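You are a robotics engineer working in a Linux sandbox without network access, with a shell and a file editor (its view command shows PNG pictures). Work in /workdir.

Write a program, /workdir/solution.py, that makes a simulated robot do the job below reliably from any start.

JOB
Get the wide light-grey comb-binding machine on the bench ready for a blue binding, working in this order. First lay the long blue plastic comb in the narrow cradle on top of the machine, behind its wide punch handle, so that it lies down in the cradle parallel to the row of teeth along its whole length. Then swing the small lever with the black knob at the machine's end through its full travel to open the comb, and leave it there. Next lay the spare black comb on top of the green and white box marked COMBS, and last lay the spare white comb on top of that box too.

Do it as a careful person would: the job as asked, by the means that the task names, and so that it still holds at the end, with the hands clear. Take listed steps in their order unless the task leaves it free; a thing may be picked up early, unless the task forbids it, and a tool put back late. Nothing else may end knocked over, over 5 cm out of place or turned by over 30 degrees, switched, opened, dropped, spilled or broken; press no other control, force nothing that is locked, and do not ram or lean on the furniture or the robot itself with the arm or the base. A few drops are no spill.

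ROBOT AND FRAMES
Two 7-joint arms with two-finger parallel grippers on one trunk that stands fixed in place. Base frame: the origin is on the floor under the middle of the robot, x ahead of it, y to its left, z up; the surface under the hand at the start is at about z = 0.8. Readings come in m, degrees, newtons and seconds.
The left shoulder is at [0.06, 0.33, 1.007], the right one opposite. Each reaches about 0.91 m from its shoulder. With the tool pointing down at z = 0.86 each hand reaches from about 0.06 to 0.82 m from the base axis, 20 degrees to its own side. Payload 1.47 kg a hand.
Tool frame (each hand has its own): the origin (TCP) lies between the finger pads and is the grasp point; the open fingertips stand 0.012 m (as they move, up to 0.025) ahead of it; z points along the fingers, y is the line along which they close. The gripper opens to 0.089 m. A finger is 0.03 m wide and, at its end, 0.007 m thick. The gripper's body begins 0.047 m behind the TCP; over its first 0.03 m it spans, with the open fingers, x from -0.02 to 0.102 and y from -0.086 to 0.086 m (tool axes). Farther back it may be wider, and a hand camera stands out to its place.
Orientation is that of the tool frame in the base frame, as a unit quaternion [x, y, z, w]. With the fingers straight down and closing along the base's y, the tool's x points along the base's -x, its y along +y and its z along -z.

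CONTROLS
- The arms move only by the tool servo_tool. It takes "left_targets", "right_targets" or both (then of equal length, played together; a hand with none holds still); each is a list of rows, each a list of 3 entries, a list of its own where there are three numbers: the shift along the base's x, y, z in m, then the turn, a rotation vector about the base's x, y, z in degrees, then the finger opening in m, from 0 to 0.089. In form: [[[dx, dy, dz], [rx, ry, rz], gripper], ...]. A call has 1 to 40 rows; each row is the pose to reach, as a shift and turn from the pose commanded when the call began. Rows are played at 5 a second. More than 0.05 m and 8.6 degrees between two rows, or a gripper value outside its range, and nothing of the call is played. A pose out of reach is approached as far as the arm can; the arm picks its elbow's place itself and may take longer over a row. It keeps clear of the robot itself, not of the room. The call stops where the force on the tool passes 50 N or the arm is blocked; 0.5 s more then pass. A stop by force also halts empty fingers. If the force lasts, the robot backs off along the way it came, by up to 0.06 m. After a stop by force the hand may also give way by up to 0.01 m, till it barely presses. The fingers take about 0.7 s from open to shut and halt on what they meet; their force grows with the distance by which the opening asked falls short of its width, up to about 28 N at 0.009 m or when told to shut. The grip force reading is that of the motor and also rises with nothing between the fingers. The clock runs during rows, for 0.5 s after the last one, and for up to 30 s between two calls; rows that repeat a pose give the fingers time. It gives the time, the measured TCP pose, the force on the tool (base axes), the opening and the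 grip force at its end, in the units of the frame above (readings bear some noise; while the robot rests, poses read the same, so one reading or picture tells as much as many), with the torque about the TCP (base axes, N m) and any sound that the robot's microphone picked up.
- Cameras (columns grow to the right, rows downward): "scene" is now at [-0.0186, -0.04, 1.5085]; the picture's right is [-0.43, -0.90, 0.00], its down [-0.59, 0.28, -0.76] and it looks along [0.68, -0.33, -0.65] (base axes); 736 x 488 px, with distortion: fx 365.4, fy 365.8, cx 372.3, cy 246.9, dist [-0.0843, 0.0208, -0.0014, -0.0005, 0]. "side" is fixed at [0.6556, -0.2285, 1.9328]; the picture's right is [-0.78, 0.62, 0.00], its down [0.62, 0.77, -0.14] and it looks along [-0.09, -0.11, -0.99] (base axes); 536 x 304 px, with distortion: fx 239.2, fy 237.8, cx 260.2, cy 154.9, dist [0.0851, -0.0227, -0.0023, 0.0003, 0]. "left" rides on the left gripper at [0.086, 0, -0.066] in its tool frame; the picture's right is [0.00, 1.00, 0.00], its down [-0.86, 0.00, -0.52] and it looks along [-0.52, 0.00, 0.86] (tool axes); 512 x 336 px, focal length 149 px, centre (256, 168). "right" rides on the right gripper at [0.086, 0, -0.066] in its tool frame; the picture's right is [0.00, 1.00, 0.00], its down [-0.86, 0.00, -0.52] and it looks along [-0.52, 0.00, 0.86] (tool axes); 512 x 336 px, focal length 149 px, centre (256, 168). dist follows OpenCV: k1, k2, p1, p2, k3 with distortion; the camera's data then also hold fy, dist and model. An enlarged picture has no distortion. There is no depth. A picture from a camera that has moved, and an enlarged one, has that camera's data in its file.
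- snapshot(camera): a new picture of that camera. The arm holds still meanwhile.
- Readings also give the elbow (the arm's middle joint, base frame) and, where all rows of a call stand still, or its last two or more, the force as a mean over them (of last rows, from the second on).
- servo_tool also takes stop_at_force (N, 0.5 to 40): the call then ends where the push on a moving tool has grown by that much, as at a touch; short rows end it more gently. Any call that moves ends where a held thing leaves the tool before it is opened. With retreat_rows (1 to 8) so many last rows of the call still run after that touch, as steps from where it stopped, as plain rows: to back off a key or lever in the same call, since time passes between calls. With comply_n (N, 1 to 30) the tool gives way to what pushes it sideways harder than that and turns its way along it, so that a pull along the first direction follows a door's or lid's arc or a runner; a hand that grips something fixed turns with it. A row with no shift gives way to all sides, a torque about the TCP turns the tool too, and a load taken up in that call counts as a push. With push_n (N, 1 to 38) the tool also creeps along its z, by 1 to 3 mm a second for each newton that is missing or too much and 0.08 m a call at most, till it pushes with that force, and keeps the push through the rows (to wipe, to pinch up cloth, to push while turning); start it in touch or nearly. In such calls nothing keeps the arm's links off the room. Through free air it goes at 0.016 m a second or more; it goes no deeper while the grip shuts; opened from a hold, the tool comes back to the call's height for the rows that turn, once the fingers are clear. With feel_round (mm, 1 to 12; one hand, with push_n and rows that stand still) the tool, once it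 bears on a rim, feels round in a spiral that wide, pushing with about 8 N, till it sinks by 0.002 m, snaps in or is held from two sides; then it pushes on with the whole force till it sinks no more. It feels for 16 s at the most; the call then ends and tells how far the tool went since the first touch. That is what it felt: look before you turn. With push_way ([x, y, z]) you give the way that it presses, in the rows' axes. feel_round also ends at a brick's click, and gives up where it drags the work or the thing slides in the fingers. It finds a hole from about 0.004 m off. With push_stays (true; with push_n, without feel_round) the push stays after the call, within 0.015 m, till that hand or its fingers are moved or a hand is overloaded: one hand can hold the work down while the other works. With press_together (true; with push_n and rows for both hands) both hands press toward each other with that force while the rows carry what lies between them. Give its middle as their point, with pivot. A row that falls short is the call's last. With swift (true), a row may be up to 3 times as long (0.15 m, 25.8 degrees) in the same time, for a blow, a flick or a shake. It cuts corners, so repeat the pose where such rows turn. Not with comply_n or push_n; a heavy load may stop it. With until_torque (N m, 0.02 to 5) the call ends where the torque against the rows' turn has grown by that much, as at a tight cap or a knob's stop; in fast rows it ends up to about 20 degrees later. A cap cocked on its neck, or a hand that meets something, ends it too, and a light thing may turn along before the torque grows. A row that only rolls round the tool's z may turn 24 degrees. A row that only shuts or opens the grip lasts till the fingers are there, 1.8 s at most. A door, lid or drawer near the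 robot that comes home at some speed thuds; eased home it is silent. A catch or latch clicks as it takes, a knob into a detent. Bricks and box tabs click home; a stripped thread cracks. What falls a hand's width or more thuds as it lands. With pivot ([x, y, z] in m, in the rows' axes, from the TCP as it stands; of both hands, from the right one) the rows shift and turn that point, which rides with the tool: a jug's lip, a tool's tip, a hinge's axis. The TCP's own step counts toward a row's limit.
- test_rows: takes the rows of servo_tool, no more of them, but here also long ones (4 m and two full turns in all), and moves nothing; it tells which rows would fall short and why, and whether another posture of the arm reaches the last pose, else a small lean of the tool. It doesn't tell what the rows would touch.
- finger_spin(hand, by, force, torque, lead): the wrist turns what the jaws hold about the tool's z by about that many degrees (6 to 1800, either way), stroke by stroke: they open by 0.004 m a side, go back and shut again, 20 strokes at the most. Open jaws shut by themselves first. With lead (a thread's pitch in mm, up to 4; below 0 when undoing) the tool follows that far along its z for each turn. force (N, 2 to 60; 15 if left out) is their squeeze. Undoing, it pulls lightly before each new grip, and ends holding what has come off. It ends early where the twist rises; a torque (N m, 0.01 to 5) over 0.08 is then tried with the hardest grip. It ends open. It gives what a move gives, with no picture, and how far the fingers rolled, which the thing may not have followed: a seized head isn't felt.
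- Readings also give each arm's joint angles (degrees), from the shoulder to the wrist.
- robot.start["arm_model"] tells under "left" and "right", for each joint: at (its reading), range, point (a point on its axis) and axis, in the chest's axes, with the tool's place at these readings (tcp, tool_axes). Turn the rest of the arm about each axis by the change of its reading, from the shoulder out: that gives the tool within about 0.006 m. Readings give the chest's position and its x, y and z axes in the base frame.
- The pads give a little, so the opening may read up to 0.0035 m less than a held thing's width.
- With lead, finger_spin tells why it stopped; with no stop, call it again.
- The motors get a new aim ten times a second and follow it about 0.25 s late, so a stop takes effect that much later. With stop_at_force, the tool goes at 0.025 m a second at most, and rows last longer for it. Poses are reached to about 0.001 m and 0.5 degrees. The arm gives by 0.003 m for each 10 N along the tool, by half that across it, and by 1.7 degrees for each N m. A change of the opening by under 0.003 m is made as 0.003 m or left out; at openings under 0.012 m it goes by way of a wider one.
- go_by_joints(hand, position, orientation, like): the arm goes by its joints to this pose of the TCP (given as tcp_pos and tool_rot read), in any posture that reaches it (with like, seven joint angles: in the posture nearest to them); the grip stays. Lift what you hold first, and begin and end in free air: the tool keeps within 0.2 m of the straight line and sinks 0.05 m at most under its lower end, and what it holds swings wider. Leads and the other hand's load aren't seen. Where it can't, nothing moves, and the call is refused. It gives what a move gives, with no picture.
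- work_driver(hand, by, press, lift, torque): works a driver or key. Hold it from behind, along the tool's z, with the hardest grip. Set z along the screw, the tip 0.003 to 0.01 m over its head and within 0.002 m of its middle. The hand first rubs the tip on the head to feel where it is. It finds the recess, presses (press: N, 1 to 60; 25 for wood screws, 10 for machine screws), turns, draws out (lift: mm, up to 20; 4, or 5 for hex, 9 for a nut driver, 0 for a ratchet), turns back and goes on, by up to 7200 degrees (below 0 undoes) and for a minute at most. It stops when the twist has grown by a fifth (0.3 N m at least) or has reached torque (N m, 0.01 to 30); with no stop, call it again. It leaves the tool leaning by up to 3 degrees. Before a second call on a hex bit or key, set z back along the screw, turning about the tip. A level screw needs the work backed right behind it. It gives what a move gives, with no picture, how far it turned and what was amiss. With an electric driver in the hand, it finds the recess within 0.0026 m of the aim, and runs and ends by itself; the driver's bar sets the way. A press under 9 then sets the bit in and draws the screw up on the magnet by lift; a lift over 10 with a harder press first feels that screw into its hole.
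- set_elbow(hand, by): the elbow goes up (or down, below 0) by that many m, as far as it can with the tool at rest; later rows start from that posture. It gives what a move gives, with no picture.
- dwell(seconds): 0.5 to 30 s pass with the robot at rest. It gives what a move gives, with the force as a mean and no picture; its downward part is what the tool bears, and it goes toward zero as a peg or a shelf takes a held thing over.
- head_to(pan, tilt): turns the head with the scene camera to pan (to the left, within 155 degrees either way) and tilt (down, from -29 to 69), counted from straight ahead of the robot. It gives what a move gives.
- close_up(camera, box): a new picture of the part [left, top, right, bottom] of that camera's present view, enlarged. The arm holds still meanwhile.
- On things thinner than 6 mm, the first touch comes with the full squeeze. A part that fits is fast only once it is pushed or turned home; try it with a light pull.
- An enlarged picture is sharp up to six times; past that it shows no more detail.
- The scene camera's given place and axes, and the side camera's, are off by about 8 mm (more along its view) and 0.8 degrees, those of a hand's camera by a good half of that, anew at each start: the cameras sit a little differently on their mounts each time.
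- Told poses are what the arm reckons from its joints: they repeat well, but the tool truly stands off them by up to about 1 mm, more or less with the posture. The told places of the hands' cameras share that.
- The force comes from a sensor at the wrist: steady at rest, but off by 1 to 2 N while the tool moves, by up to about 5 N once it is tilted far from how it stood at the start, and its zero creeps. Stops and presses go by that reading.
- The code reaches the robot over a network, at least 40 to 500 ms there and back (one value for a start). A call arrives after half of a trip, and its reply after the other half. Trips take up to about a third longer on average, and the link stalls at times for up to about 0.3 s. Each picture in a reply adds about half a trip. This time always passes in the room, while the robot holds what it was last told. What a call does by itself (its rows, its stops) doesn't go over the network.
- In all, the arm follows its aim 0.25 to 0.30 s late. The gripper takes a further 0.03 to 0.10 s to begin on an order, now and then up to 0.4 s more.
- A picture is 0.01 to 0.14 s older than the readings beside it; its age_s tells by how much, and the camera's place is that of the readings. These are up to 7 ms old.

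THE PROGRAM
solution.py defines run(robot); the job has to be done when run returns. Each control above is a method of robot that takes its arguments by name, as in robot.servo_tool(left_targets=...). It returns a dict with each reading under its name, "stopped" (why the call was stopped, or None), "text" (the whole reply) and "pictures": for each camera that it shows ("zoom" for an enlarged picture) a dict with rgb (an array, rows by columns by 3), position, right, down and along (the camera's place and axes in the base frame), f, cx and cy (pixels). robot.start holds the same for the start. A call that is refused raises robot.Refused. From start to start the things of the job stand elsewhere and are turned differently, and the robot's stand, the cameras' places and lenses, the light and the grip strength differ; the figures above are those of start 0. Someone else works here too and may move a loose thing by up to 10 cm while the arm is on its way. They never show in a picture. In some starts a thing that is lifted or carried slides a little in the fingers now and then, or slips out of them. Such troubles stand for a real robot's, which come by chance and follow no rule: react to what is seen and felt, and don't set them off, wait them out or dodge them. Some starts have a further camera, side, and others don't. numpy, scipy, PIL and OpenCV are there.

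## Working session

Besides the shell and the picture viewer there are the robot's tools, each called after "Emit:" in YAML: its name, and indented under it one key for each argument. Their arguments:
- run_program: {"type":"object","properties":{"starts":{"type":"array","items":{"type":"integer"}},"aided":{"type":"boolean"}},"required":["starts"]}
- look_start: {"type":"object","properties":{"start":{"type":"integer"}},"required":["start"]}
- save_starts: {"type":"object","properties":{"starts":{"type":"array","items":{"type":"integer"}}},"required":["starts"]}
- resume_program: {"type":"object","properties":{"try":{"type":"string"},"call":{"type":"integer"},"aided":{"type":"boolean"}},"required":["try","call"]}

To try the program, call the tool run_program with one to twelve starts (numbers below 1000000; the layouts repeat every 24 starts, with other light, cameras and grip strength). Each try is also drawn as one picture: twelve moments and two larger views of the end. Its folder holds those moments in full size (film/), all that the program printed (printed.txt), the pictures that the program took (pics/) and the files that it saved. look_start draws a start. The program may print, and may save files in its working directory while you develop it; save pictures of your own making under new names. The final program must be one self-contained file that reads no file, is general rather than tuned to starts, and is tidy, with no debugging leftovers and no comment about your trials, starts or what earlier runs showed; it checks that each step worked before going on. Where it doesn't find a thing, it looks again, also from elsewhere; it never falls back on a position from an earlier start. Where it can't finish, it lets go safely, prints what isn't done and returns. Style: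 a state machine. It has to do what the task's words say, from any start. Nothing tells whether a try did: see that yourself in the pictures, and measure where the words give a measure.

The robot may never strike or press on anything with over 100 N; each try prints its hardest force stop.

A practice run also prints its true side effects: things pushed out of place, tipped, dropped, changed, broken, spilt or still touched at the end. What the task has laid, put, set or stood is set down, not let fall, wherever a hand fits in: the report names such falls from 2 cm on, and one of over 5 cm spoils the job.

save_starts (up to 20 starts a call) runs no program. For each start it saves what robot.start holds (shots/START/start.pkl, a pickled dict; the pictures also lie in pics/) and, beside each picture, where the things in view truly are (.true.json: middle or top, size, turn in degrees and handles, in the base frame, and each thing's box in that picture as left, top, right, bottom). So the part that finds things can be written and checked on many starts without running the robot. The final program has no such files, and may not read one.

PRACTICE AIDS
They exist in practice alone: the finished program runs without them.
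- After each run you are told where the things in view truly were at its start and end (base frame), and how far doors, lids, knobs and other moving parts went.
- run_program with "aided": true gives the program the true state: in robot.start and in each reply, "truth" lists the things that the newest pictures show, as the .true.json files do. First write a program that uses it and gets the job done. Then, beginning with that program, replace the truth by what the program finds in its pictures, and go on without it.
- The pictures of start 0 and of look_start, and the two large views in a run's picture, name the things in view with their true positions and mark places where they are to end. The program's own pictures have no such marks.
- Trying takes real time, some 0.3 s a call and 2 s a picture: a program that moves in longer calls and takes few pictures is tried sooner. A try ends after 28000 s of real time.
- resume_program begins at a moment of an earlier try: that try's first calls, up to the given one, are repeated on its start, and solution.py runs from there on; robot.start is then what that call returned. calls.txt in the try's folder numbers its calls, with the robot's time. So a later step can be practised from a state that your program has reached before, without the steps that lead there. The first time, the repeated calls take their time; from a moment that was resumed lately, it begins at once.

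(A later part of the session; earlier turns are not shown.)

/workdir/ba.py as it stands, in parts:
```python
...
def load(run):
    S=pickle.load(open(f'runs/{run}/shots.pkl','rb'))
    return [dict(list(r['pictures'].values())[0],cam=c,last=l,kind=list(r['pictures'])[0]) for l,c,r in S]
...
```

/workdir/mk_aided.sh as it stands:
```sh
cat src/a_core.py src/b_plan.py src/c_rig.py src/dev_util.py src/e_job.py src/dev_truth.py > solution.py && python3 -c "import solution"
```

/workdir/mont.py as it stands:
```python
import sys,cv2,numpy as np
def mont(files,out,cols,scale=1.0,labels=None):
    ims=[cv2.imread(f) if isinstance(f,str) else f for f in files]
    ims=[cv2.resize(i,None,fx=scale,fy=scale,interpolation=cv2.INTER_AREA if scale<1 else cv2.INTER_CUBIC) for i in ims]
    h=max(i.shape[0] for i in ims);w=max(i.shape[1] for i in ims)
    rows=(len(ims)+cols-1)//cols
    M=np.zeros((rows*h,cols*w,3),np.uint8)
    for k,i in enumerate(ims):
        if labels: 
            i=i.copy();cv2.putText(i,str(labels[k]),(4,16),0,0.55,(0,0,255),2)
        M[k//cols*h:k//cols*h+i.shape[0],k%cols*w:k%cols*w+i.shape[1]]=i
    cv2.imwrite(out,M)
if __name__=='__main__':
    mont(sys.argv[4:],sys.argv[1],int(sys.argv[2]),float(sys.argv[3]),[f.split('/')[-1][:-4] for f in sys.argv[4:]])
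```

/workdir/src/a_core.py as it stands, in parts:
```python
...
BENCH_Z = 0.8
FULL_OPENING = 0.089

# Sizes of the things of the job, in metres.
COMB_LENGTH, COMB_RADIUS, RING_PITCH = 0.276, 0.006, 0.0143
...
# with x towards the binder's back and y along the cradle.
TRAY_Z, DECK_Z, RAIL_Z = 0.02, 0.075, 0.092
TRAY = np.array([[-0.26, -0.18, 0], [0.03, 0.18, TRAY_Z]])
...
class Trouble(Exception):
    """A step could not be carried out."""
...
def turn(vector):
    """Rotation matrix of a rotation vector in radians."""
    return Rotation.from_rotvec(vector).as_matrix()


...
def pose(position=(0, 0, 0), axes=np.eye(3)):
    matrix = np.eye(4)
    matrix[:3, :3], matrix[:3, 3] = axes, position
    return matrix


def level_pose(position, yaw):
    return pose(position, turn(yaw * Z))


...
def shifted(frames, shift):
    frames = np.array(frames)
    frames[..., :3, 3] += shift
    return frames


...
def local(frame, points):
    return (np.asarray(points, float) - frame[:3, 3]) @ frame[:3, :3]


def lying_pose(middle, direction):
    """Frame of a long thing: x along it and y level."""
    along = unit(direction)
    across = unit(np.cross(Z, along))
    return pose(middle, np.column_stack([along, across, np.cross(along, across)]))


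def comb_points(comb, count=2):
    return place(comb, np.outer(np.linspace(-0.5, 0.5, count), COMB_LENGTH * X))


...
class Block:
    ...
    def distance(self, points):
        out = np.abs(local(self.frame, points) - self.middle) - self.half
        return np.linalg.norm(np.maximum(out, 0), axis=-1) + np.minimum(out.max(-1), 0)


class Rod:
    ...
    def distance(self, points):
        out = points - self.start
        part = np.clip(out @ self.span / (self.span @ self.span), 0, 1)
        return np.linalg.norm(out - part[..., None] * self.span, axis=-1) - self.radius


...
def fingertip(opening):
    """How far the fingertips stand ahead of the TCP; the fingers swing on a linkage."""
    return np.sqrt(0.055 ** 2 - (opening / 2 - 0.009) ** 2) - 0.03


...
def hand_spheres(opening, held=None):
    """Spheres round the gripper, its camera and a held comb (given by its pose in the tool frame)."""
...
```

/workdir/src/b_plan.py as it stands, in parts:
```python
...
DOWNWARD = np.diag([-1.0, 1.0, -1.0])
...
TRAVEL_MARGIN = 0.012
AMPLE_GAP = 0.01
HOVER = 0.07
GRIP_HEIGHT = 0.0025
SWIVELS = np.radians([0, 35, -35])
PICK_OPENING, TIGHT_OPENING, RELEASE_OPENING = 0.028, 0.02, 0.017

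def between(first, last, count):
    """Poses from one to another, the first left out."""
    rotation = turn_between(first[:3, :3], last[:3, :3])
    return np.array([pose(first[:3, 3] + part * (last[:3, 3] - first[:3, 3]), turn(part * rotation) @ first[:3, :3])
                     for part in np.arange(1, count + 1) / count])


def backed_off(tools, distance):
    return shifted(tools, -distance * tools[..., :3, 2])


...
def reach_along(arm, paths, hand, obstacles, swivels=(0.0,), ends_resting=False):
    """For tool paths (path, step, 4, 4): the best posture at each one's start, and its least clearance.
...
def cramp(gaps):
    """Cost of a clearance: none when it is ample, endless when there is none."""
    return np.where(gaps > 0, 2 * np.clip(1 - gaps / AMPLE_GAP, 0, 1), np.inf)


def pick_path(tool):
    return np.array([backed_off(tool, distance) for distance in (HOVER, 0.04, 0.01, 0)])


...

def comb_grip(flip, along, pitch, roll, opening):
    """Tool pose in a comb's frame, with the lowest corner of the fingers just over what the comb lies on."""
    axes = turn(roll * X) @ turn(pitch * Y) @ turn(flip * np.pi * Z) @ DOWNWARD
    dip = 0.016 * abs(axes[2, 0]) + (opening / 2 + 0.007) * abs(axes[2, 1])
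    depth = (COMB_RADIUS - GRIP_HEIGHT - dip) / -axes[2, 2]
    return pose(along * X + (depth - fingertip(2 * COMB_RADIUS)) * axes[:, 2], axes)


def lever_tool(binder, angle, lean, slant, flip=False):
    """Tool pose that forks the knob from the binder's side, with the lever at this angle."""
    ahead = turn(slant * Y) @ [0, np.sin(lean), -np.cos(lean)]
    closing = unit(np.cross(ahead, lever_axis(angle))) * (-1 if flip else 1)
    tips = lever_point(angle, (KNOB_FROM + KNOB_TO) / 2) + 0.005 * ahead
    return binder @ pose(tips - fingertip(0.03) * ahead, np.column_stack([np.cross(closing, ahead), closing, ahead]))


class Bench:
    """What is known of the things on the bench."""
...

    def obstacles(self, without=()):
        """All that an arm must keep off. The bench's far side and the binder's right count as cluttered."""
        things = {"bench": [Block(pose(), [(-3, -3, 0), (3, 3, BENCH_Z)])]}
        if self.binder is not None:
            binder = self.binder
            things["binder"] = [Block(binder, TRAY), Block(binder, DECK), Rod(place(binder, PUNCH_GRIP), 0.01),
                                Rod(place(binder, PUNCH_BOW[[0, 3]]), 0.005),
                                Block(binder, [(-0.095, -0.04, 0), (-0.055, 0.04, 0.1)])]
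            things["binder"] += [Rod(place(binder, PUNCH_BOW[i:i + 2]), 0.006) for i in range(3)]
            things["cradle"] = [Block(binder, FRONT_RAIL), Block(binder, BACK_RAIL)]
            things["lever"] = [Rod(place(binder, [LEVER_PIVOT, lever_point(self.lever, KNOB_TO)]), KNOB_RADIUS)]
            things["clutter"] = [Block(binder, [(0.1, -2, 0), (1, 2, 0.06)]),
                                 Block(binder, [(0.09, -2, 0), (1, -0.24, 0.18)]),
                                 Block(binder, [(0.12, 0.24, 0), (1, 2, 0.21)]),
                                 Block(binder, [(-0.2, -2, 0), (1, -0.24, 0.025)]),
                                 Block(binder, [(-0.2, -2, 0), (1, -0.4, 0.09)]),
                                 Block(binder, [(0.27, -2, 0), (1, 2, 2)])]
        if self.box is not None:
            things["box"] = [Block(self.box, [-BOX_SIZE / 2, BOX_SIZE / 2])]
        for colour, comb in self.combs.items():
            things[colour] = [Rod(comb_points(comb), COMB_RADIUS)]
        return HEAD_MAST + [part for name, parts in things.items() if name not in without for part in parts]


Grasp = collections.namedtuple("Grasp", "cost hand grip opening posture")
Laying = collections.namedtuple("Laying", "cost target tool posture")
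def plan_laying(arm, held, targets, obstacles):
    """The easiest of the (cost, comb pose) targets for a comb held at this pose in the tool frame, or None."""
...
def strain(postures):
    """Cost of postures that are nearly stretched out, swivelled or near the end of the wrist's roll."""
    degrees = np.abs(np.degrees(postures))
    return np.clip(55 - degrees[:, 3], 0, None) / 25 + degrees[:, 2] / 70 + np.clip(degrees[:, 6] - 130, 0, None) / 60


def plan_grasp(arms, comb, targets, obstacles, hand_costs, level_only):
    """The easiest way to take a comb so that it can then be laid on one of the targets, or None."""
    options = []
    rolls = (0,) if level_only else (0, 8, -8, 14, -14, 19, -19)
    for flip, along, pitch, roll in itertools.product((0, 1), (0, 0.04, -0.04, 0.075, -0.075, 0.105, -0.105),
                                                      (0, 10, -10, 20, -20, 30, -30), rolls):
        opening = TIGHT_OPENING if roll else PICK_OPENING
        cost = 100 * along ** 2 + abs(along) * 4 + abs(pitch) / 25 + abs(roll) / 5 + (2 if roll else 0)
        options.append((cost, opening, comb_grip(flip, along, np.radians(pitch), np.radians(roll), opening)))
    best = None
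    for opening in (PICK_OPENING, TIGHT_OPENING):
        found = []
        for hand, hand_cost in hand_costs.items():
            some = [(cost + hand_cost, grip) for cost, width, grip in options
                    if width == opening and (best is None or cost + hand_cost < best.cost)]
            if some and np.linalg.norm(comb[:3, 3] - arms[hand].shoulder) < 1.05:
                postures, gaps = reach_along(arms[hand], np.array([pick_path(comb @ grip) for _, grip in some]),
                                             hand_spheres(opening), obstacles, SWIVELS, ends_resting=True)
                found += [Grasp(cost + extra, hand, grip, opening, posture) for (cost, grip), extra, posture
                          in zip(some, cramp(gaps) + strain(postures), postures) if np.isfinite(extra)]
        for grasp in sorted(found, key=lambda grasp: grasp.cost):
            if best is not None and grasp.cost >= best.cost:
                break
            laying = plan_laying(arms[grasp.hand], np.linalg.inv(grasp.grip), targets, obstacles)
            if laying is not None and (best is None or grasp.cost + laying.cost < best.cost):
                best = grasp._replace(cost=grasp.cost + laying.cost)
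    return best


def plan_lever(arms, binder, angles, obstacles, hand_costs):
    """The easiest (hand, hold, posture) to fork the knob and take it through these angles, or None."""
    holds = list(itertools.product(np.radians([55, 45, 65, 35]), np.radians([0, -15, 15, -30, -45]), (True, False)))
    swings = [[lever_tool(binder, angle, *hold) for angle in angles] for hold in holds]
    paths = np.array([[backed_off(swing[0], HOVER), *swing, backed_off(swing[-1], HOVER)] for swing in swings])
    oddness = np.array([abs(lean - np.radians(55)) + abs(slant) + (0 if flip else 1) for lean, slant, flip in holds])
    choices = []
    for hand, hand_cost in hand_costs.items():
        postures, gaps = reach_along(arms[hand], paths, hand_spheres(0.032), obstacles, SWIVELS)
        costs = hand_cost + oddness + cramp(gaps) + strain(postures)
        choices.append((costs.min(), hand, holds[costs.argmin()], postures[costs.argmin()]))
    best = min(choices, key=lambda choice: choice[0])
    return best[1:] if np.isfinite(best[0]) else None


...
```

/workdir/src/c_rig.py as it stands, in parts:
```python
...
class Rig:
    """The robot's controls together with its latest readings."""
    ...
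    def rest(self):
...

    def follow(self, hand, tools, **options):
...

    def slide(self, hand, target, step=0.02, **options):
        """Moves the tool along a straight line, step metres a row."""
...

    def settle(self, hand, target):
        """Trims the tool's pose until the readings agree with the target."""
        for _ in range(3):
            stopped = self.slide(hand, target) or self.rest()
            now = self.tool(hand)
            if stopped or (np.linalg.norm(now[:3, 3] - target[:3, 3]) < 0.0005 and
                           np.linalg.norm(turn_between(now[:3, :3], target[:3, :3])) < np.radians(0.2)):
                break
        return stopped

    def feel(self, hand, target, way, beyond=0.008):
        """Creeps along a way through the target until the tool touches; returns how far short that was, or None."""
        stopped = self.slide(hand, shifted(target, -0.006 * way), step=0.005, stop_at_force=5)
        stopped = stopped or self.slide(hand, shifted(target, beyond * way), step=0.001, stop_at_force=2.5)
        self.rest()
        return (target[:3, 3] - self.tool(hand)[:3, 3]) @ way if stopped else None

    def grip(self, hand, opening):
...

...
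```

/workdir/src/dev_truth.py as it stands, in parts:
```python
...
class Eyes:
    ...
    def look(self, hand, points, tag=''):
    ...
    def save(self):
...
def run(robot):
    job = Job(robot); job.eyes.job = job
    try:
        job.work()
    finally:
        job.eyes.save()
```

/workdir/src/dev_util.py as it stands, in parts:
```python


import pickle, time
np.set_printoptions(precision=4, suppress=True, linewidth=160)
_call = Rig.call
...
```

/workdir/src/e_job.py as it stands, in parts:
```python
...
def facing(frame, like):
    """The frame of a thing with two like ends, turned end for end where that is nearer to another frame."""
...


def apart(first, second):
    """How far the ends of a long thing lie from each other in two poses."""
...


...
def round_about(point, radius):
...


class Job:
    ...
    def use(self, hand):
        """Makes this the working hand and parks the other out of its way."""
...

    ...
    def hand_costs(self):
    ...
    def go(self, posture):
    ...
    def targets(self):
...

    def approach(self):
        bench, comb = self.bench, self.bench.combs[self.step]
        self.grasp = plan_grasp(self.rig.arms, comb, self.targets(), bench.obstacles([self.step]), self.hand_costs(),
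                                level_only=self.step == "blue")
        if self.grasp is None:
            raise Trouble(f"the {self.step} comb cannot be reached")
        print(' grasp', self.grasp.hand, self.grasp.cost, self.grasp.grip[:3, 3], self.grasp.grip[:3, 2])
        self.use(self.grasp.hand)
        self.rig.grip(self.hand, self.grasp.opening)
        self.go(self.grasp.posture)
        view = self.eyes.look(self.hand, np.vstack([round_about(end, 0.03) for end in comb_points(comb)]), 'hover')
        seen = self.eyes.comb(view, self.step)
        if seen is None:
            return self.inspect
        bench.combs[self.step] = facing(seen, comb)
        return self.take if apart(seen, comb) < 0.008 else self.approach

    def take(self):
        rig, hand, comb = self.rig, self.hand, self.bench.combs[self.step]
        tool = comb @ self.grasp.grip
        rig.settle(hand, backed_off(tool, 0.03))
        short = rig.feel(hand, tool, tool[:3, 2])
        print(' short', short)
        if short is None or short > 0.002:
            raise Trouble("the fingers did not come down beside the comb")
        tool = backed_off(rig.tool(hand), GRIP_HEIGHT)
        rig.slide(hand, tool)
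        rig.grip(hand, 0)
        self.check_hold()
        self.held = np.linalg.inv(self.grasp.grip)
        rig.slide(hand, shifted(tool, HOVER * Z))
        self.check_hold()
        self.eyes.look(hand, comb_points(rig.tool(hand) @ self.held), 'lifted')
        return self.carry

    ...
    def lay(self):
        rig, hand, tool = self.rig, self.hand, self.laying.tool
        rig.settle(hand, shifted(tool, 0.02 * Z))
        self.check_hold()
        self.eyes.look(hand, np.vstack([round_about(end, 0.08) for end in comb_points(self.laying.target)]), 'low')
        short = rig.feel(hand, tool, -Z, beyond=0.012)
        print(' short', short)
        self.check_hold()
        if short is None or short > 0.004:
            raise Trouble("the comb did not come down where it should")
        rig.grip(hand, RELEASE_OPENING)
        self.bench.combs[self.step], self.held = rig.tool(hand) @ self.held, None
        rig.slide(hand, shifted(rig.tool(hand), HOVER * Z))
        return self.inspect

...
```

View /workdir/runs/009_start9/film.png

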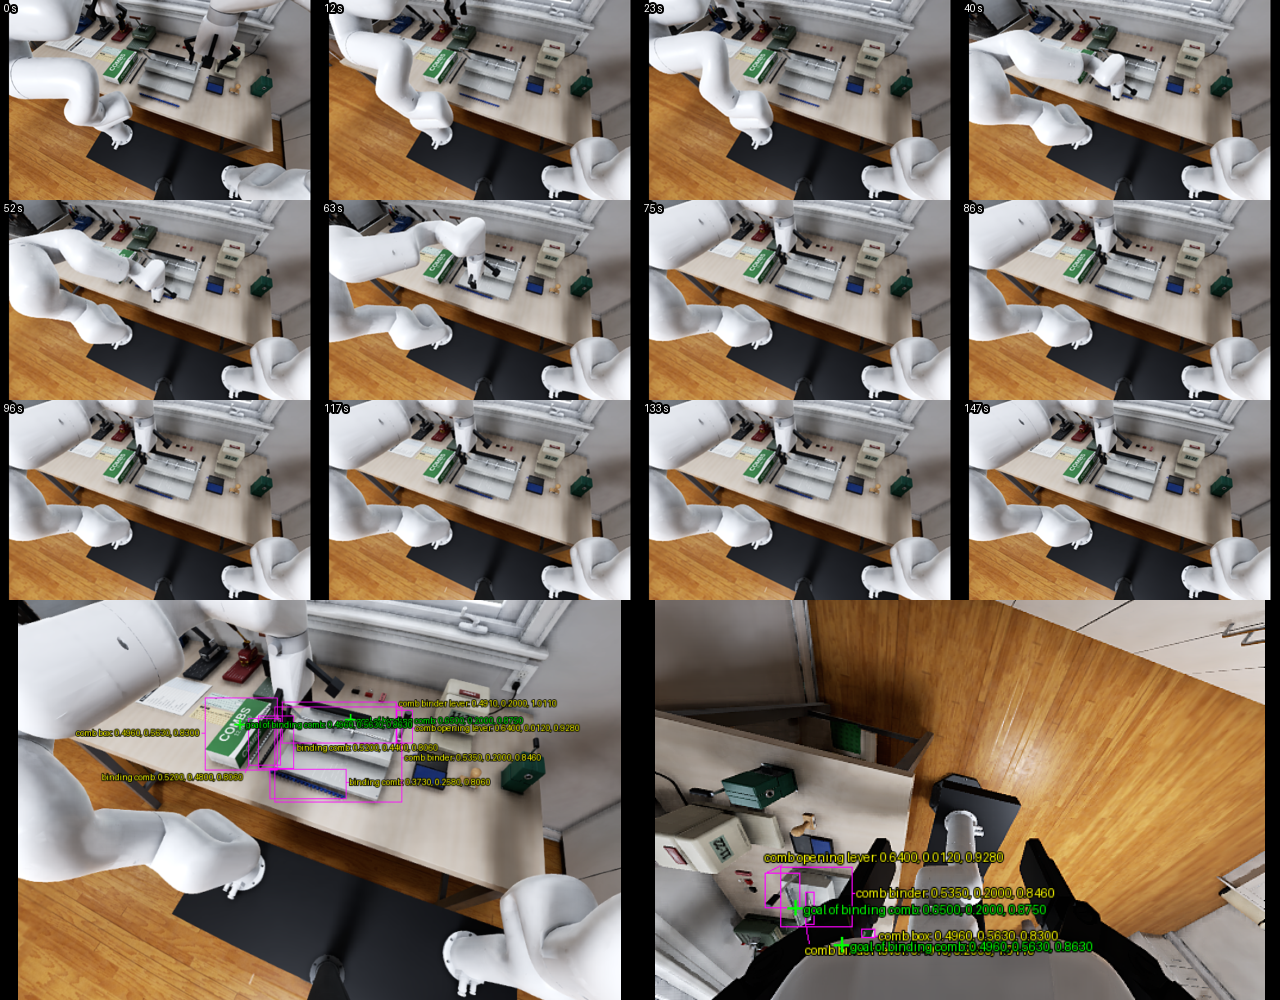

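```bash
cd /workdir && grep -n "" runs/009_start9/calls.txt | sed -n 28,40p | cut -c1-120; cat > src/exp2.py <<'E'


def run(robot):
    rig = Rig(robot); bench = Bench(); h = 'left'
    bench.binder = B = level_pose([0.65, 0.2, 0.8], 0)
    def truth():
        r = robot.snapshot(camera=h)
        t = min([t for t in r['truth'] if t['name'] == 'binding comb'], key=lambda t: t['centre'][0])
        print('   T', t['centre'], t['yaw'], t['tilt'], t['foot_top_z']); y = np.radians(t['yaw'])
        return lying_pose(t['centre'], [np.cos(y), np.sin(y), 0])
    rig.grip(h, 0)
    for lean, press, way in ((15, 3, -0.015), (15, 6, -0.015), (0, 3, -0.015), (0, 3, 0.02)):
        comb = truth()
        axes = turn(-np.radians(lean) * Y) @ comb[:3, :3] @ DOWNWARD
        if axes[1, 0] * rig.tool(h)[1, 0] < 0: axes = axes @ turn(np.pi * Z)
        tip = comb[:3, 3] + 0.006 * Z + 0.005 * np.sign(lean) * X
        tool = pose(tip - fingertip(0) * axes[:, 2], axes)
        rig.slide(h, shifted(tool, 0.03 * Z)); rig.rest()
        print(rig.feel(h, tool, -Z))
        now = rig.tool(h)
        rig.follow(h, between(now, shifted(now, way * X), 8), push_n=press, push_way=[0, 0, -1])
        rig.slide(h, shifted(rig.tool(h), 0.04 * Z))
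    truth()
E
cat src/a_core.py src/b_plan.py src/c_rig.py src/dev_util.py src/exp2.py > solution.py
```

```text
28:28 39.4 s dwell
29:29 40.2 s servo_tool
30:30 41.4 s dwell
31:31 43.1 s servo_tool
32:32 45.8 s servo_tool
33:33 47.0 s dwell
34:34 47.8 s servo_tool
35:35 49.5 s servo_tool
36:36 50.6 s dwell
37:37 52.1 s servo_tool
38:38 54.3 s servo_tool
39:39 56.2 s go_by_joints
40:40 57.4 s dwell
```

Emit:
resume_program:
  try: "009_start9"
  call: 38
  aided: true

```text
start 9: the program ran to its end; ended at 101 s after 34 calls; force stops 0; side effects: none; picture: runs/010_start9/film.png
truly, at the start (base frame, m): binding comb middle [0.33, 0.2, 0.806], turned 90.0 degrees; comb cradle top [0.65, 0.2, 0.875], turned -90.0 degrees; comb opening lever middle [0.64, 0.012, 0.928], turned to 0.0 degrees (shut 0.0, open 70.0); binding comb middle [0.52, 0.44, 0.806], turned 0.0 degrees; comb box middle [0.496, 0.563, 0.83], turned 1.0 degrees; binding comb middle [0.52, 0.48, 0.806], turned 0.0 degrees; comb binder lever middle [0.491, 0.2, 1.011], turned to -0.0 degrees (shut 0.0, open 55.0)
truly, at the end (base frame, m): binding comb middle [0.35, 0.259, 0.806], turned 88.0 degrees; comb cradle top [0.65, 0.2, 0.875], turned -90.0 degrees; comb opening lever middle [0.64, 0.012, 0.928], turned to 0.0 degrees (shut 0.0, open 70.0); binding comb middle [0.52, 0.44, 0.806], turned 0.0 degrees; comb box middle [0.496, 0.563, 0.83], turned 1.0 degrees; binding comb middle [0.52, 0.48, 0.806], turned 0.0 degrees; comb binder lever middle [0.491, 0.2, 1.011], turned to -0.0 degrees (shut 0.0, open 55.0); comb binder middle [0.535, 0.2, 0.846], turned -90.0 degrees; ink pad middle [0.586, -0.12, 0.808], turned -90.0 degrees
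truly, parts that move: comb opening lever turns from 0 (shut) to 70 (open) degrees: 0 at the start, 0 to 0 on the way, 0 at the end; comb binder lever turns from 0 (shut) to 55 (open) degrees: -0 at the start, -0 to -0 on the way, -0 at the end; sharpener crank turns from 0 (shut) to 360 (open) degrees: 0 at the start, 0 to 0 on the way, 0 at the end; check writer lever turns from 0 (shut) to 55 (open) degrees: -0 at the start, -0 to -0 on the way, -0 at the end
  . 55.8 servo l [0.3306, 0.1998, 0.8671] F [0.6, -0.1, 0.3] w 0.0  
   T [0.373, 0.258, 0.806] 88.0 0 [0.8, 0.812]
  . 57.5 servo l [0.3711, 0.2581, 0.8661] F [0.6, -0.1, -0.1] w 0.0  
  . 60.4 servo l [0.3717, 0.258, 0.8405] F [0.1, -0.1, 0.3] w 0.0  
  . 62.5 servo l [0.3723, 0.2579, 0.8363] F [0.2, -0.1, 0.3] w 0.0  stopped in row 7 (left hand): the force on the tool changed by as much as was asked; the commanded pose now lies on the row's line
0.0008679532437488868
  . 65.9 servo l [0.3583, 0.2579, 0.8361] F [1.7, -0.1, 3.7] w 0.0  
  . 67.2 servo l [0.3576, 0.2576, 0.8753] F [0.5, -0.2, -0.1] w 0.0  
   T [0.359, 0.258, 0.806] 88.0 0 [0.8, 0.812]
  . 68.3 servo l [0.3571, 0.2585, 0.8649] F [-0.1, 0.0, 0.2] w 0.0  
  . 71.2 servo l [0.3575, 0.2581, 0.8408] F [0.1, -0.1, 0.5] w 0.0  
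  . 73.5 servo l [0.358, 0.258, 0.8363] F [0.1, 0.1, 0.4] w 0.0  stopped in row 8 (left hand): the force on the tool changed by as much as was asked; the commanded pose now lies on the row's line
0.0008679532437488868
  . 76.9 servo l [0.3458, 0.2579, 0.8361] F [1.9, -0.1, 5.8] w 0.0  
  . 78.2 servo l [0.3432, 0.258, 0.8721] F [0.1, -0.5, 0.0] w 0.0  
   T [0.345, 0.258, 0.806] 88.0 0 [0.8, 0.812]
  . 80.1 servo l [0.3446, 0.2581, 0.8666] F [0.1, -0.2, 0.3] w 0.0  
  . 82.8 servo l [0.3446, 0.2585, 0.8415] F [0.2, -0.3, 0.4] w 0.0  
  . 85.3 servo l [0.3456, 0.258, 0.836] F [0.1, -0.1, 0.3] w 0.0  stopped in row 9 (left hand): the force on the tool changed by as much as was asked; the commanded pose now lies on the row's line
-5.863986500209695e-05
  . 88.8 servo l [0.3316, 0.2577, 0.8361] F [1.1, -0.3, 4.5] w 0.0  
  . 90.0 servo l [0.3297, 0.2582, 0.8741] F [0.1, -0.3, -0.4] w 0.0  
   T [0.331, 0.258, 0.806] 88.0 0 [0.8, 0.812]
  . 91.2 servo l [0.3311, 0.2578, 0.867] F [0.4, -0.2, 0.0] w 0.0  
  . 94.0 servo l [0.3313, 0.2576, 0.8432] F [0.4, -0.1, 0.4] w 0.0  
  . 96.2 servo l [0.3312, 0.2581, 0.836] F [0.1, -0.1, 0.3] w 0.0  stopped in row 8 (left hand): the force on the tool changed by as much as was asked; the commanded pose now lies on the row's line
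-0.00025863986500218594
  . 99.7 servo l [0.3512, 0.2581, 0.836] F [-0.3, -0.3, 3.0] w 0.0  
  . 100.9 servo l [0.3505, 0.2583, 0.8749] F [0.1, -0.1, -0.2] w 0.0  
   T [0.35, 0.259, 0.806] 88.0 0 [0.8, 0.812]
```

```bash
cd /workdir
python3 - <<'E'
p=open('src/b_plan.py').read()
a=p.index('def comb_grip'); b=p.index('def lever_tool')
p=p[:a]+'''def comb_grip(flip, along, pitch):
    """Tool pose in a comb's frame, with the lowest corner of the fingers just over what the comb lies on."""
    axes = turn(pitch * Y) @ turn(flip * np.pi * Z) @ DOWNWARD
    depth = (COMB_RADIUS - GRIP_HEIGHT - FINGER_WIDTH / 2 * abs(np.sin(pitch))) / np.cos(pitch)
    return pose(along * X + (depth - fingertip(2 * COMB_RADIUS)) * axes[:, 2], axes)


def comb_press(flip, along, pitch, lean):
    """Tool pose in a comb's frame, with the lowest corner of the shut fingers on the comb's top."""
    axes = turn(lean * X) @ turn(pitch * Y) @ turn(flip * np.pi * Z) @ DOWNWARD
    corner = [-FINGER_WIDTH / 2, -FINGER_THICKNESS, 0] * np.sign(axes[2].round(3)) + fingertip(0) * Z
    return pose(along * X + COMB_RADIUS * Z - axes @ corner, axes)


'''+p[b:]
a=p.index('def plan_grasp'); b=p.index('def plan_lever')
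p=p[:a]+'''def plan_grasp(arms, comb, targets, obstacles, hand_costs):
    """The easiest way to take a comb so that it can then be laid on one of the targets, or None."""
    options = list(itertools.product((0, 1), (0, 0.04, -0.04, 0.075, -0.075, 0.105, -0.105),
                                     np.radians([0, 10, -10, 20, -20, 30, -30])))
    grips = [comb_grip(*option) for option in options]
    oddness = np.array([100 * along ** 2 + 4 * abs(along) + 2.3 * abs(pitch) for _, along, pitch in options])
    paths, found, best = np.array([pick_path(comb @ grip) for grip in grips]), [], None
    for hand, hand_cost in hand_costs.items():
        postures, gaps = reach_along(arms[hand], paths, hand_spheres(PICK_OPENING), obstacles, SWIVELS, ends_resting=True)
        costs = hand_cost + oddness + cramp(gaps - LEAST_GAP) + strain(postures)
        found += [Grasp(cost, hand, grip, posture) for cost, grip, posture in zip(costs, grips, postures) if cost < np.inf]
    for grasp in sorted(found, key=lambda grasp: grasp.cost):
        if best is not None and grasp.cost >= best.cost:
            break
        laying = plan_laying(arms[grasp.hand], np.linalg.inv(grasp.grip), targets, obstacles)
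        if laying is not None and (best is None or grasp.cost + laying.cost < best.cost):
            best = grasp._replace(cost=grasp.cost + laying.cost)
    return best


def roomier_places(comb, binder, obstacles):
    """Shifts along the bench that take a comb to more room without meeting anything, the best first."""
    def room(shift):
        points = comb_points(comb, 15) + shift
        on_bench = local(binder, points)[:, 0].min() - BENCH_FRONT
        return min(on_bench, *(obstacle.distance(points).min() - COMB_RADIUS for obstacle in obstacles))

    shifts, start = [], room(0)
    for angle, length in itertools.product(np.radians(range(0, 360, 30)), (0.012, 0.02, 0.03, 0.045, 0.06, 0.08)):
        shift = length * turn(angle * Z) @ comb[:3, 0] * [1, 1, 0]
        if all(room(part * shift) > min(start - 0.001, 0.003) for part in np.linspace(0.1, 1, 10)):
            shifts.append((length / 4 - min(room(shift), 0.035), shift))
    return [shift for _, shift in sorted(shifts, key=lambda entry: entry[0])]


def plan_drag(arms, comb, shift, obstacles, hand_costs):
    """The easiest way to draw a comb along with the shut fingers pressed on it, or None."""
    options = list(itertools.product((0, 1), (0, 0.05, -0.05, 0.1, -0.1), np.radians([0, 15, -15, 30, -30]),
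                                     np.radians([0, 12, -12, 25, -25, 40, -40])))
    presses = [comb_press(*option) for option in options]
    oddness = np.array([6 * abs(along) + 4 * abs(pitch) + abs(lean) for _, along, pitch, lean in options])
    paths = np.array([[*pick_path(comb @ press), *shifted(pick_path(comb @ press), shift)[::-1]] for press in presses])
    choices = []
    for hand, hand_cost in hand_costs.items():
        postures, gaps = reach_along(arms[hand], paths, hand_spheres(0), obstacles, SWIVELS)
        costs = hand_cost + oddness + cramp(gaps - LEAST_GAP) + strain(postures)
        choices.append(Grasp(costs.min(), hand, presses[costs.argmin()], postures[costs.argmin()]))
    best = min(choices, key=lambda choice: choice.cost)
    return best if best.cost < np.inf else None


'''+p[b:]
p=p.replace('"cost hand grip opening posture"','"cost hand grip posture"')
p=p.replace("PICK_OPENING, TIGHT_OPENING, RELEASE_OPENING = 0.028, 0.02, 0.017","PICK_OPENING, RELEASE_OPENING = 0.026, 0.017")
p=p.replace("AMPLE_GAP = 0.01\n","LEAST_GAP, AMPLE_GAP = 0.002, 0.01\n")
p=p.replace('''    def obstacles(self, without=()):''','''    def obstacles(self, without=()):''')
open('src/b_plan.py','w').write(p)
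p=open('src/a_core.py').read()
p=p.replace("FULL_OPENING = 0.089\n","FULL_OPENING, FINGER_WIDTH, FINGER_THICKNESS = 0.089, 0.032, 0.007\n")
p=p.replace("TRAY_Z, DECK_Z, RAIL_Z =","BENCH_FRONT = -0.39\nTRAY_Z, DECK_Z, RAIL_Z =")
open('src/a_core.py','w').write(p)
p=open('src/e_job.py').read()
a=p.index('    def approach'); b=p.index('    def take')
p=p[:a]+'''    def hover(self, grasp, opening):
        """Brings the fingers over the step's comb; returns whether it still lies about where it did."""
        bench, comb = self.bench, self.bench.combs[self.step]
        print(' grasp', grasp.hand, grasp.cost, grasp.grip[:3, 3], grasp.grip[:3, 2])
        self.grasp = grasp
        self.use(grasp.hand)
        self.rig.grip(self.hand, opening)
        self.go(grasp.posture)
        view = self.eyes.look(self.hand, np.vstack([round_about(end, 0.03) for end in comb_points(comb)]), 'hover')
        seen = self.eyes.comb(view, self.step)
        if seen is None:
            raise Trouble(f"the {self.step} comb is no longer there")
        bench.combs[self.step] = facing(seen, comb)
        return apart(seen, comb) < 0.006

    def approach(self):
        bench = self.bench
        grasp = plan_grasp(self.rig.arms, bench.combs[self.step], self.targets(), bench.obstacles([self.step]),
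                           self.hand_costs())
        if grasp is None:
            return self.make_room
        return self.take if self.hover(grasp, PICK_OPENING) else self.approach

    def make_room(self):
        """Draws a comb that lies too close to something for the fingers out into the open."""
        rig, bench, comb = self.rig, self.bench, self.bench.combs[self.step]
        obstacles = bench.obstacles([self.step])
        for shift in roomier_places(comb, bench.binder, bench.obstacles([self.step, "bench"]))[:12]:
            if plan_grasp(rig.arms, shifted(comb, shift), self.targets(), obstacles, self.hand_costs()) is not None:
                drag = plan_drag(rig.arms, comb, shift, obstacles, self.hand_costs())
                if drag is not None:
                    break
        else:
            raise Trouble(f"the {self.step} comb cannot be reached")
        print(' drag', shift)
        if not self.hover(drag, 0):
            return self.approach
        tool = bench.combs[self.step] @ drag.grip
        short = rig.feel(self.hand, tool, tool[:3, 2], beyond=0.005)
        print(' short', short)
        if short is None or short > 0.004:
            raise Trouble("the fingers did not come down on the comb")
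        rig.slide(self.hand, shifted(rig.tool(self.hand), shift), step=0.003, push_n=3, push_way=[0, 0, -1])
        rig.slide(self.hand, backed_off(rig.tool(self.hand), HOVER))
        bench.combs[self.step] = shifted(bench.combs[self.step], shift)
        return self.inspect

'''+p[b:]
p=p.replace("        rig.settle(hand, backed_off(tool, 0.03))\n","")
p=p.replace("        rig.settle(hand, shifted(tool, 0.02 * Z))\n","        rig.settle(hand, shifted(tool, 0.02 * Z), stop_at_force=5)\n")
open('src/e_job.py','w').write(p)
p=open('src/c_rig.py').read()
p=p.replace("def settle(self, hand, target):","def settle(self, hand, target, **options):").replace("stopped = self.slide(hand, target) or self.rest()","stopped = self.slide(hand, target, **options) or self.rest()")
p=p.replace('''        stopped = self.slide(hand, shifted(target, -0.006 * way), step=0.005, stop_at_force=5)
''','''        stopped = self.settle(hand, shifted(target, -0.02 * way), stop_at_force=5)
        stopped = stopped or self.slide(hand, shifted(target, -0.005 * way), step=0.003, stop_at_force=4)
''')
open('src/c_rig.py','w').write(p)
p=open('src/dev_util.py').read()
p=p.replace("np.set_printoptions","_print = print\ndef print(*a):\n    with open('log.txt', 'a') as f: _print(*a, file=f)\nnp.set_printoptions")
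open('src/dev_util.py','w').write(p)
p=open('src/dev_truth.py').read()
p=p.replace("        job.eyes.save()","        job.eyes.save(); _print(sorted(job.done), {k: v for k, v in job.tries.items() if v > 1 and k[1] != 'choose'})")
open('src/dev_truth.py','w').write(p)
E
sh mk_aided.sh
```

```text
(no output)
```

Emit:
run_program:
  starts: [9,15,0,3]
  aided: true

```text
start 9: the program ran to its end; ended at 336 s after 232 calls; force stops 0; side effects: none; picture: runs/011_start9/film.png
truly, at the start (base frame, m): binding comb middle [0.33, 0.2, 0.806], turned 90.0 degrees; comb cradle top [0.65, 0.2, 0.875], turned -90.0 degrees; comb opening lever middle [0.64, 0.012, 0.928], turned to 0.0 degrees (shut 0.0, open 70.0); binding comb middle [0.52, 0.44, 0.806], turned 0.0 degrees; comb box middle [0.496, 0.563, 0.83], turned 1.0 degrees; binding comb middle [0.52, 0.48, 0.806], turned 0.0 degrees; comb binder lever middle [0.491, 0.2, 1.011], turned to -0.0 degrees (shut 0.0, open 55.0)
truly, at the end (base frame, m): binding comb middle [0.651, 0.2, 0.881], turned 90.0 degrees; comb cradle top [0.65, 0.2, 0.875], turned -90.0 degrees; comb opening lever middle [0.567, 0.012, 0.877], turned to 70.0 degrees (shut 0.0, open 70.0); binding comb middle [0.495, 0.584, 0.866], turned 1.0 degrees; comb box middle [0.496, 0.563, 0.83], turned 1.0 degrees; binding comb middle [0.496, 0.543, 0.866], turned -179.0 degrees
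truly, parts that move: comb opening lever turns from 0 (shut) to 70 (open) degrees: 0 at the start, 0 to 70 on the way, 70 at the end; comb binder lever turns from 0 (shut) to 55 (open) degrees: -0 at the start, -0 to -0 on the way, -0 at the end; sharpener crank turns from 0 (shut) to 360 (open) degrees: 0 at the start, 0 to 0 on the way, 0 at the end; check writer lever turns from 0 (shut) to 55 (open) degrees: -0 at the start, -0 to -0 on the way, -0 at the end; time stamp print bar slides from 0 (shut) to 2 (open) mm: -0 at the start, -0 to -0 on the way, -0 at the end; bench window right crank turns from 0 (shut) to 1440 (open) degrees: 0 at the start, 0 to 0 on the way, 0 at the end; seal embosser lever turns from 0 (shut) to 55 (open) degrees: -0 at the start, -0 to -0 on the way, -0 at the end
['black', 'blue', 'lever', 'white'] {('blue', 'approach'): 2, ('blue', 'take'): 2, ('blue', 'inspect'): 2, ('white', 'approach'): 2, ('white', 'inspect'): 2}

start 15: the program ran to its end; ended at 333 s after 235 calls; force stops 0; side effects: none; picture: runs/011_start15/film.png
truly, at the start (base frame, m): binding comb middle [0.3, -0.53, 0.806], turned 0.0 degrees; comb cradle top [0.3, -0.85, 0.875], turned 180.0 degrees; comb opening lever middle [0.112, -0.84, 0.928], turned to 0.0 degrees (shut 0.0, open 70.0); binding comb middle [0.54, -0.72, 0.806], turned -90.0 degrees; comb box middle [0.672, -0.691, 0.83], turned 90.0 degrees; binding comb middle [0.58, -0.72, 0.806], turned -90.0 degrees; comb binder lever middle [0.3, -0.691, 1.011], turned to -0.0 degrees (shut 0.0, open 55.0); ink pad middle [-0.02, -0.786, 0.808], turned -180.0 degrees; time stamp print bar middle [-0.07, -1.036, 0.952], slid to -0.0 (shut 0.0, open 0.002); comb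 binder middle [0.3, -0.735, 0.846], turned 180.0 degrees; rubber stamp middle [-0.15, -0.776, 0.839], turned 180.0 degrees; time stamp machine middle [-0.07, -1.001, 0.875], turned 180.0 degrees
truly, at the end (base frame, m): binding comb middle [0.3, -0.85, 0.881], turned 0.0 degrees; comb cradle top [0.3, -0.85, 0.875], turned 180.0 degrees; comb opening lever middle [0.112, -0.767, 0.877], turned to 70.0 degrees (shut 0.0, open 70.0); binding comb middle [0.652, -0.691, 0.866], turned -90.0 degrees; comb box middle [0.672, -0.691, 0.83], turned 90.0 degrees; binding comb middle [0.694, -0.69, 0.866], turned -90.0 degrees
truly, parts that move: comb opening lever turns from 0 (shut) to 70 (open) degrees: 0 at the start, 0 to 70 on the way, 70 at the end; comb binder lever turns from 0 (shut) to 55 (open) degrees: -0 at the start, -0 to -0 on the way, -0 at the end; time stamp print bar slides from 0 (shut) to 2 (open) mm: -0 at the start, -0 to -0 on the way, -0 at the end; check writer lever turns from 0 (shut) to 55 (open) degrees: -0 at the start, -0 to -0 on the way, -0 at the end; bench window right crank turns from 0 (shut) to 1440 (open) degrees: 0 at the start, 0 to 0 on the way, 0 at the end; sharpener crank turns from 0 (shut) to 360 (open) degrees: 0 at the start, 0 to 0 on the way, 0 at the end
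['black', 'blue', 'lever', 'white'] {('blue', 'approach'): 2, ('blue', 'take'): 2, ('blue', 'inspect'): 2, ('white', 'approach'): 3, ('white', 'inspect'): 3, ('white', 'take'): 2}

start 0: the program ran to its end; ended at 288 s after 183 calls; force stops 0; side effects: none; picture: runs/011_start0/film.png
truly, at the start (base frame, m): binding comb middle [0.375, -0.375, 0.806], turned 45.0 degrees; comb cradle top [0.601, -0.601, 0.875], turned -135.0 degrees; comb opening lever middle [0.461, -0.727, 0.928], turned to 0.0 degrees (shut 0.0, open 70.0); binding comb middle [0.679, -0.339, 0.806], turned -45.0 degrees; comb box middle [0.731, -0.077, 0.83], turned -144.0 degrees; binding comb middle [0.707, -0.311, 0.806], turned -45.0 degrees; comb binder lever middle [0.489, -0.488, 1.011], turned to -0.0 degrees (shut 0.0, open 55.0)
truly, at the end (base frame, m): binding comb middle [0.6, -0.601, 0.881], turned 45.0 degrees; comb cradle top [0.601, -0.601, 0.875], turned -135.0 degrees; comb opening lever middle [0.41, -0.675, 0.877], turned to 70.0 degrees (shut 0.0, open 70.0); binding comb middle [0.744, -0.094, 0.866], turned 36.0 degrees; comb box middle [0.731, -0.077, 0.83], turned -144.0 degrees; binding comb middle [0.72, -0.061, 0.866], turned -144.0 degrees
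truly, parts that move: comb opening lever turns from 0 (shut) to 70 (open) degrees: 0 at the start, 0 to 70 on the way, 70 at the end; comb binder lever turns from 0 (shut) to 55 (open) degrees: -0 at the start, -0 to -0 on the way, -0 at the end; check writer lever turns from 0 (shut) to 55 (open) degrees: -0 at the start, -0 to -0 on the way, -0 at the end; time stamp print bar slides from 0 (shut) to 2 (open) mm: -0 at the start, -0 to -0 on the way, -0 at the end; bench window right crank turns from 0 (shut) to 1440 (open) degrees: 0 at the start, 0 to 0 on the way, 0 at the end
['black', 'blue', 'lever', 'white'] {}

start 3: the program ran to its end; ended at 226 s after 178 calls; force stops 0; side effects: none; picture: runs/011_start3/film.png
truly, at the start (base frame, m): binding comb middle [0.33, 0.2, 0.806], turned 90.0 degrees; comb cradle top [0.65, 0.2, 0.875], turned -90.0 degrees; comb opening lever middle [0.64, 0.012, 0.928], turned to 0.0 degrees (shut 0.0, open 70.0); binding comb middle [0.52, 0.44, 0.806], turned 0.0 degrees; comb box middle [0.361, 0.645, 0.83], turned -136.0 degrees; binding comb middle [0.52, 0.48, 0.806], turned 0.0 degrees; comb binder lever middle [0.491, 0.2, 1.011], turned to -0.0 degrees (shut 0.0, open 55.0)
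truly, at the end (base frame, m): binding comb middle [0.65, 0.201, 0.881], turned 90.0 degrees; comb cradle top [0.65, 0.2, 0.875], turned -90.0 degrees; comb opening lever middle [0.567, 0.012, 0.877], turned to 70.0 degrees (shut 0.0, open 70.0); binding comb middle [0.375, 0.631, 0.866], turned 44.0 degrees; comb box middle [0.361, 0.645, 0.83], turned -136.0 degrees; binding comb middle [0.346, 0.66, 0.866], turned 44.0 degrees
truly, parts that move: comb opening lever turns from 0 (shut) to 70 (open) degrees: 0 at the start, 0 to 70 on the way, 70 at the end; comb binder lever turns from 0 (shut) to 55 (open) degrees: -0 at the start, -0 to -0 on the way, -0 at the end; sharpener crank turns from 0 (shut) to 360 (open) degrees: 0 at the start, 0 to 0 on the way, 0 at the end; check writer lever turns from 0 (shut) to 55 (open) degrees: -0 at the start, -0 to -0 on the way, -0 at the end; time stamp print bar slides from 0 (shut) to 2 (open) mm: -0 at the start, -0 to -0 on the way, -0 at the end; bench window right crank turns from 0 (shut) to 1440 (open) degrees: 0 at the start, 0 to 0 on the way, 0 at the end
['black', 'blue', 'lever', 'white'] {}
```

```bash
cd /workdir && cat > lg.sh <<'E'
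# brief log: states, truth offsets, stops
grep -v '^  \. .*[0-9 ]$' runs/$1/log.txt | grep -v '^ look\|STATE choose\|force on the tool changed' | cut -c1-${2:-150}
E
for s in 15 9; do echo == $s; sh lg.sh 011_start$s; done; for s in 0 3; do echo == $s; sh lg.sh 011_start$s | grep ' T \|short\|grasp'; done
```

```text
== 15
STATE survey None 0.0
STATE find_things None 10.8
STATE approach blue 15.5
 grasp right 0.0 [0.     0.     0.0214] [ 0.  0. -1.]
STATE take blue 24.7
 short 0.0018818791290160508
take: the blue comb is not in the fingers
STATE recover blue 39.5
STATE inspect blue 44.3
   T blue off [-73.  32.   0.] [0.227, -0.498, 0.806] 0.0 0 [0.8, 0.812]
STATE approach blue 49.0
 grasp right 0.32 [0.04   0.     0.0214] [ 0.  0. -1.]
STATE take blue 54.2
 short -0.0022181208709839417
STATE carry blue 71.5
STATE lay blue 79.6
 short -0.0020999999999999908
STATE inspect blue 97.8
   T blue off [  0.   1. -36.] [0.3, -0.85, 0.881] 0.0 0 [0.875, 0.887]
STATE swing_lever lever 102.7
STATE approach black 128.8
 grasp right 1.5242771838760873 [-0.0551 -0.      0.0261] [ 0.5    0.    -0.866]
STATE take black 152.8
 short -0.003522483925891638
STATE carry black 170.0
STATE lay black 173.1
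   T black off [ 0.  0. -1.] [0.651, -0.691, 0.885] -90.0 1 [0.876, 0.894]
 short 0.000800000000000245
STATE inspect black 187.1
   T black off [  1.   0. -19.] [0.652, -0.691, 0.866] -90.0 0 [0.86, 0.872]
STATE approach white 192.5
STATE make_room white 192.5
 drag [-0.0173  0.01    0.    ]
 grasp right 1.3094395102393197 [-0.1     0.0018  0.0312] [ 0.      0.2079 -0.9781]
 short -0.0006951969449132544
STATE inspect white 223.8
   T white off [-17.  10.   0.] [0.563, -0.71, 0.806] -90.0 0 [0.8, 0.812]
STATE approach white 230.2
 grasp right 1.9397504556538396 [-0.0492 -0.      0.0254] [ 0.342   0.     -0.9397]
STATE take white 237.3
 short -0.002061276623173088
  . 255.2 servo r [0.5639, -0.661, 0.9025] F [0.6, -0.5, -0.7] w 0.0  stopped in row 4 (right hand): the held thing left the tool; the commanded pose 
take: the white comb is not in the fingers
STATE recover white 255.2
STATE inspect white 260.1
STATE approach white 266.7
 grasp right 2.0852709003036196 [-0.0492 -0.      0.0254] [ 0.342   0.     -0.9397]
STATE take white 275.4
 short -0.002027074608840525
STATE carry white 292.7
STATE lay white 297.1
 short 0.0
STATE inspect white 315.0
   T white off [  2.   0. -20.] [0.694, -0.69, 0.866] -90.0 0 [0.86, 0.872]
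STATE finish None 320.3
done {'lever', 'black', 'blue', 'white'}
== 9
STATE survey None 0.0
STATE find_things None 16.4
STATE approach blue 23.3
 grasp left 0.0 [0.     0.     0.0214] [ 0.  0. -1.]
STATE take blue 34.7
 short 0.009181879129016024
take: the fingers did not come down beside the comb
STATE recover blue 46.8
STATE inspect blue 51.5
   T blue off [ -8. -97.   0.] [0.322, 0.103, 0.806] 91.0 0 [0.8, 0.812]
STATE approach blue 56.2
 grasp left 0.0 [0.     0.     0.0214] [ 0.  0. -1.]
STATE take blue 61.6
 short -0.0025181208709840197
STATE carry blue 79.5
STATE lay blue 90.6
 short -0.0030000000000000027
STATE inspect blue 114.9
   T blue off [  1.   0. -36.] [0.651, 0.2, 0.881] 90.0 0 [0.875, 0.887]
STATE swing_lever lever 119.8
STATE approach black 158.3
 grasp left 0.62 [-0.04   -0.      0.0214] [ 0.  0. -1.]
STATE take black 173.0
 short -0.0029181208709839757
STATE carry black 191.8
STATE lay black 195.7
 short 0.00040000000000006697
STATE inspect black 219.4
   T black off [  0.  -1. -20.] [0.495, 0.584, 0.866] 1.0 0 [0.86, 0.872]
STATE approach white 224.4
STATE make_room white 224.4
 drag [-0.   -0.02  0.  ]
 grasp left 1.8942560358281695 [0.1    0.0018 0.0312] [ 0.      0.2079 -0.9781]
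 short -0.0009825001397978307
STATE inspect white 256.0
   T white off [  0. -20.   0.] [0.52, 0.46, 0.806] 0.0 0 [0.8, 0.812]
STATE approach white 261.0
 grasp left 4.5860360061523355 [0.1142 0.     0.0254] [-0.342   0.     -0.9397]
STATE take white 270.9
 short -0.003351281058859865
STATE carry white 289.4
   T white off [ 0. -1.  2.] [0.497, 0.541, 0.938] -179.0 1 [0.931, 0.946]
STATE lay white 299.3
   T white off [-1.  1.  1.] [0.496, 0.543, 0.887] -179.0 1 [0.879, 0.894]
 short 0.0008999999999999009
STATE inspect white 316.1
   T white off [  0.   0. -21.] [0.496, 0.543, 0.866] -179.0 0 [0.86, 0.872]
STATE finish None 322.8
done {'blue', 'black', 'lever', 'white'}
== 0
 grasp right 0.0 [0.     0.     0.0214] [ 0.  0. -1.]
 short -0.0026181208709840087
 short -0.0024000000000001798
   T blue off [ -1.  -1. -37.] [0.6, -0.601, 0.881] 45.0 0 [0.875, 0.887]
 grasp right 1.5242771838760873 [-0.0551 -0.      0.0261] [ 0.5    0.    -0.866]
 short -0.0034670526777970463
   T black off [-1. -2.  1.] [0.743, -0.096, 0.937] 36.0 0 [0.931, 0.944]
 short 0.00010000000000010001
   T black off [  0.   0. -20.] [0.744, -0.094, 0.866] 36.0 0 [0.86, 0.872]
 grasp right 0.5545285270733865 [0.04   0.     0.0214] [ 0.  0. -1.]
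 short -0.0026181208709840087
   T white off [2. 0. 0.] [0.721, -0.059, 0.936] -144.0 0 [0.93, 0.943]
 short -9.999999999998899e-05
   T white off [  1.   0. -20.] [0.72, -0.061, 0.866] -144.0 0 [0.86, 0.872]
== 3
 grasp left 0.0 [0.     0.     0.0214] [ 0.  0. -1.]
 short -0.0023181208709840417
 short -0.0026000000000001577
   T blue off [  0.   1. -37.] [0.65, 0.201, 0.881] 90.0 0 [0.875, 0.887]
 grasp left 0.62 [-0.04   -0.      0.0214] [ 0.  0. -1.]
 short -0.0023181208709840417
 short -0.0003999999999998449
   T black off [  0.   1. -21.] [0.375, 0.631, 0.866] 44.0 0 [0.86, 0.872]
 grasp left 0.0 [0.     0.     0.0214] [ 0.  0. -1.]
 short -0.0022181208709839417
 short 0.000300000000000078
   T white off [  1.   0. -20.] [0.346, 0.66, 0.866] 44.0 0 [0.86, 0.872]
```

```bash
cd /workdir && cat > looks.py <<'E'
import pickle,sys,numpy as np
from mont import mont
def L(run): return pickle.load(open(f'runs/{run}/looks.pkl','rb'))
if __name__=='__main__':
    D=L(sys.argv[1])['log'];idx=list(map(int,sys.argv[2:])) or range(len(D))
    mont([np.ascontiguousarray(D[i]['pics'][-1]['rgb'][...,::-1]) for i in idx],'v/a.png',4,0.78 if len(idx)>9 else 1,[f"{i} {D[i]['tag']} {D[i]['step']}" for i in idx])
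E
python3 looks.py 011_start0
```

```text
(no output)
```

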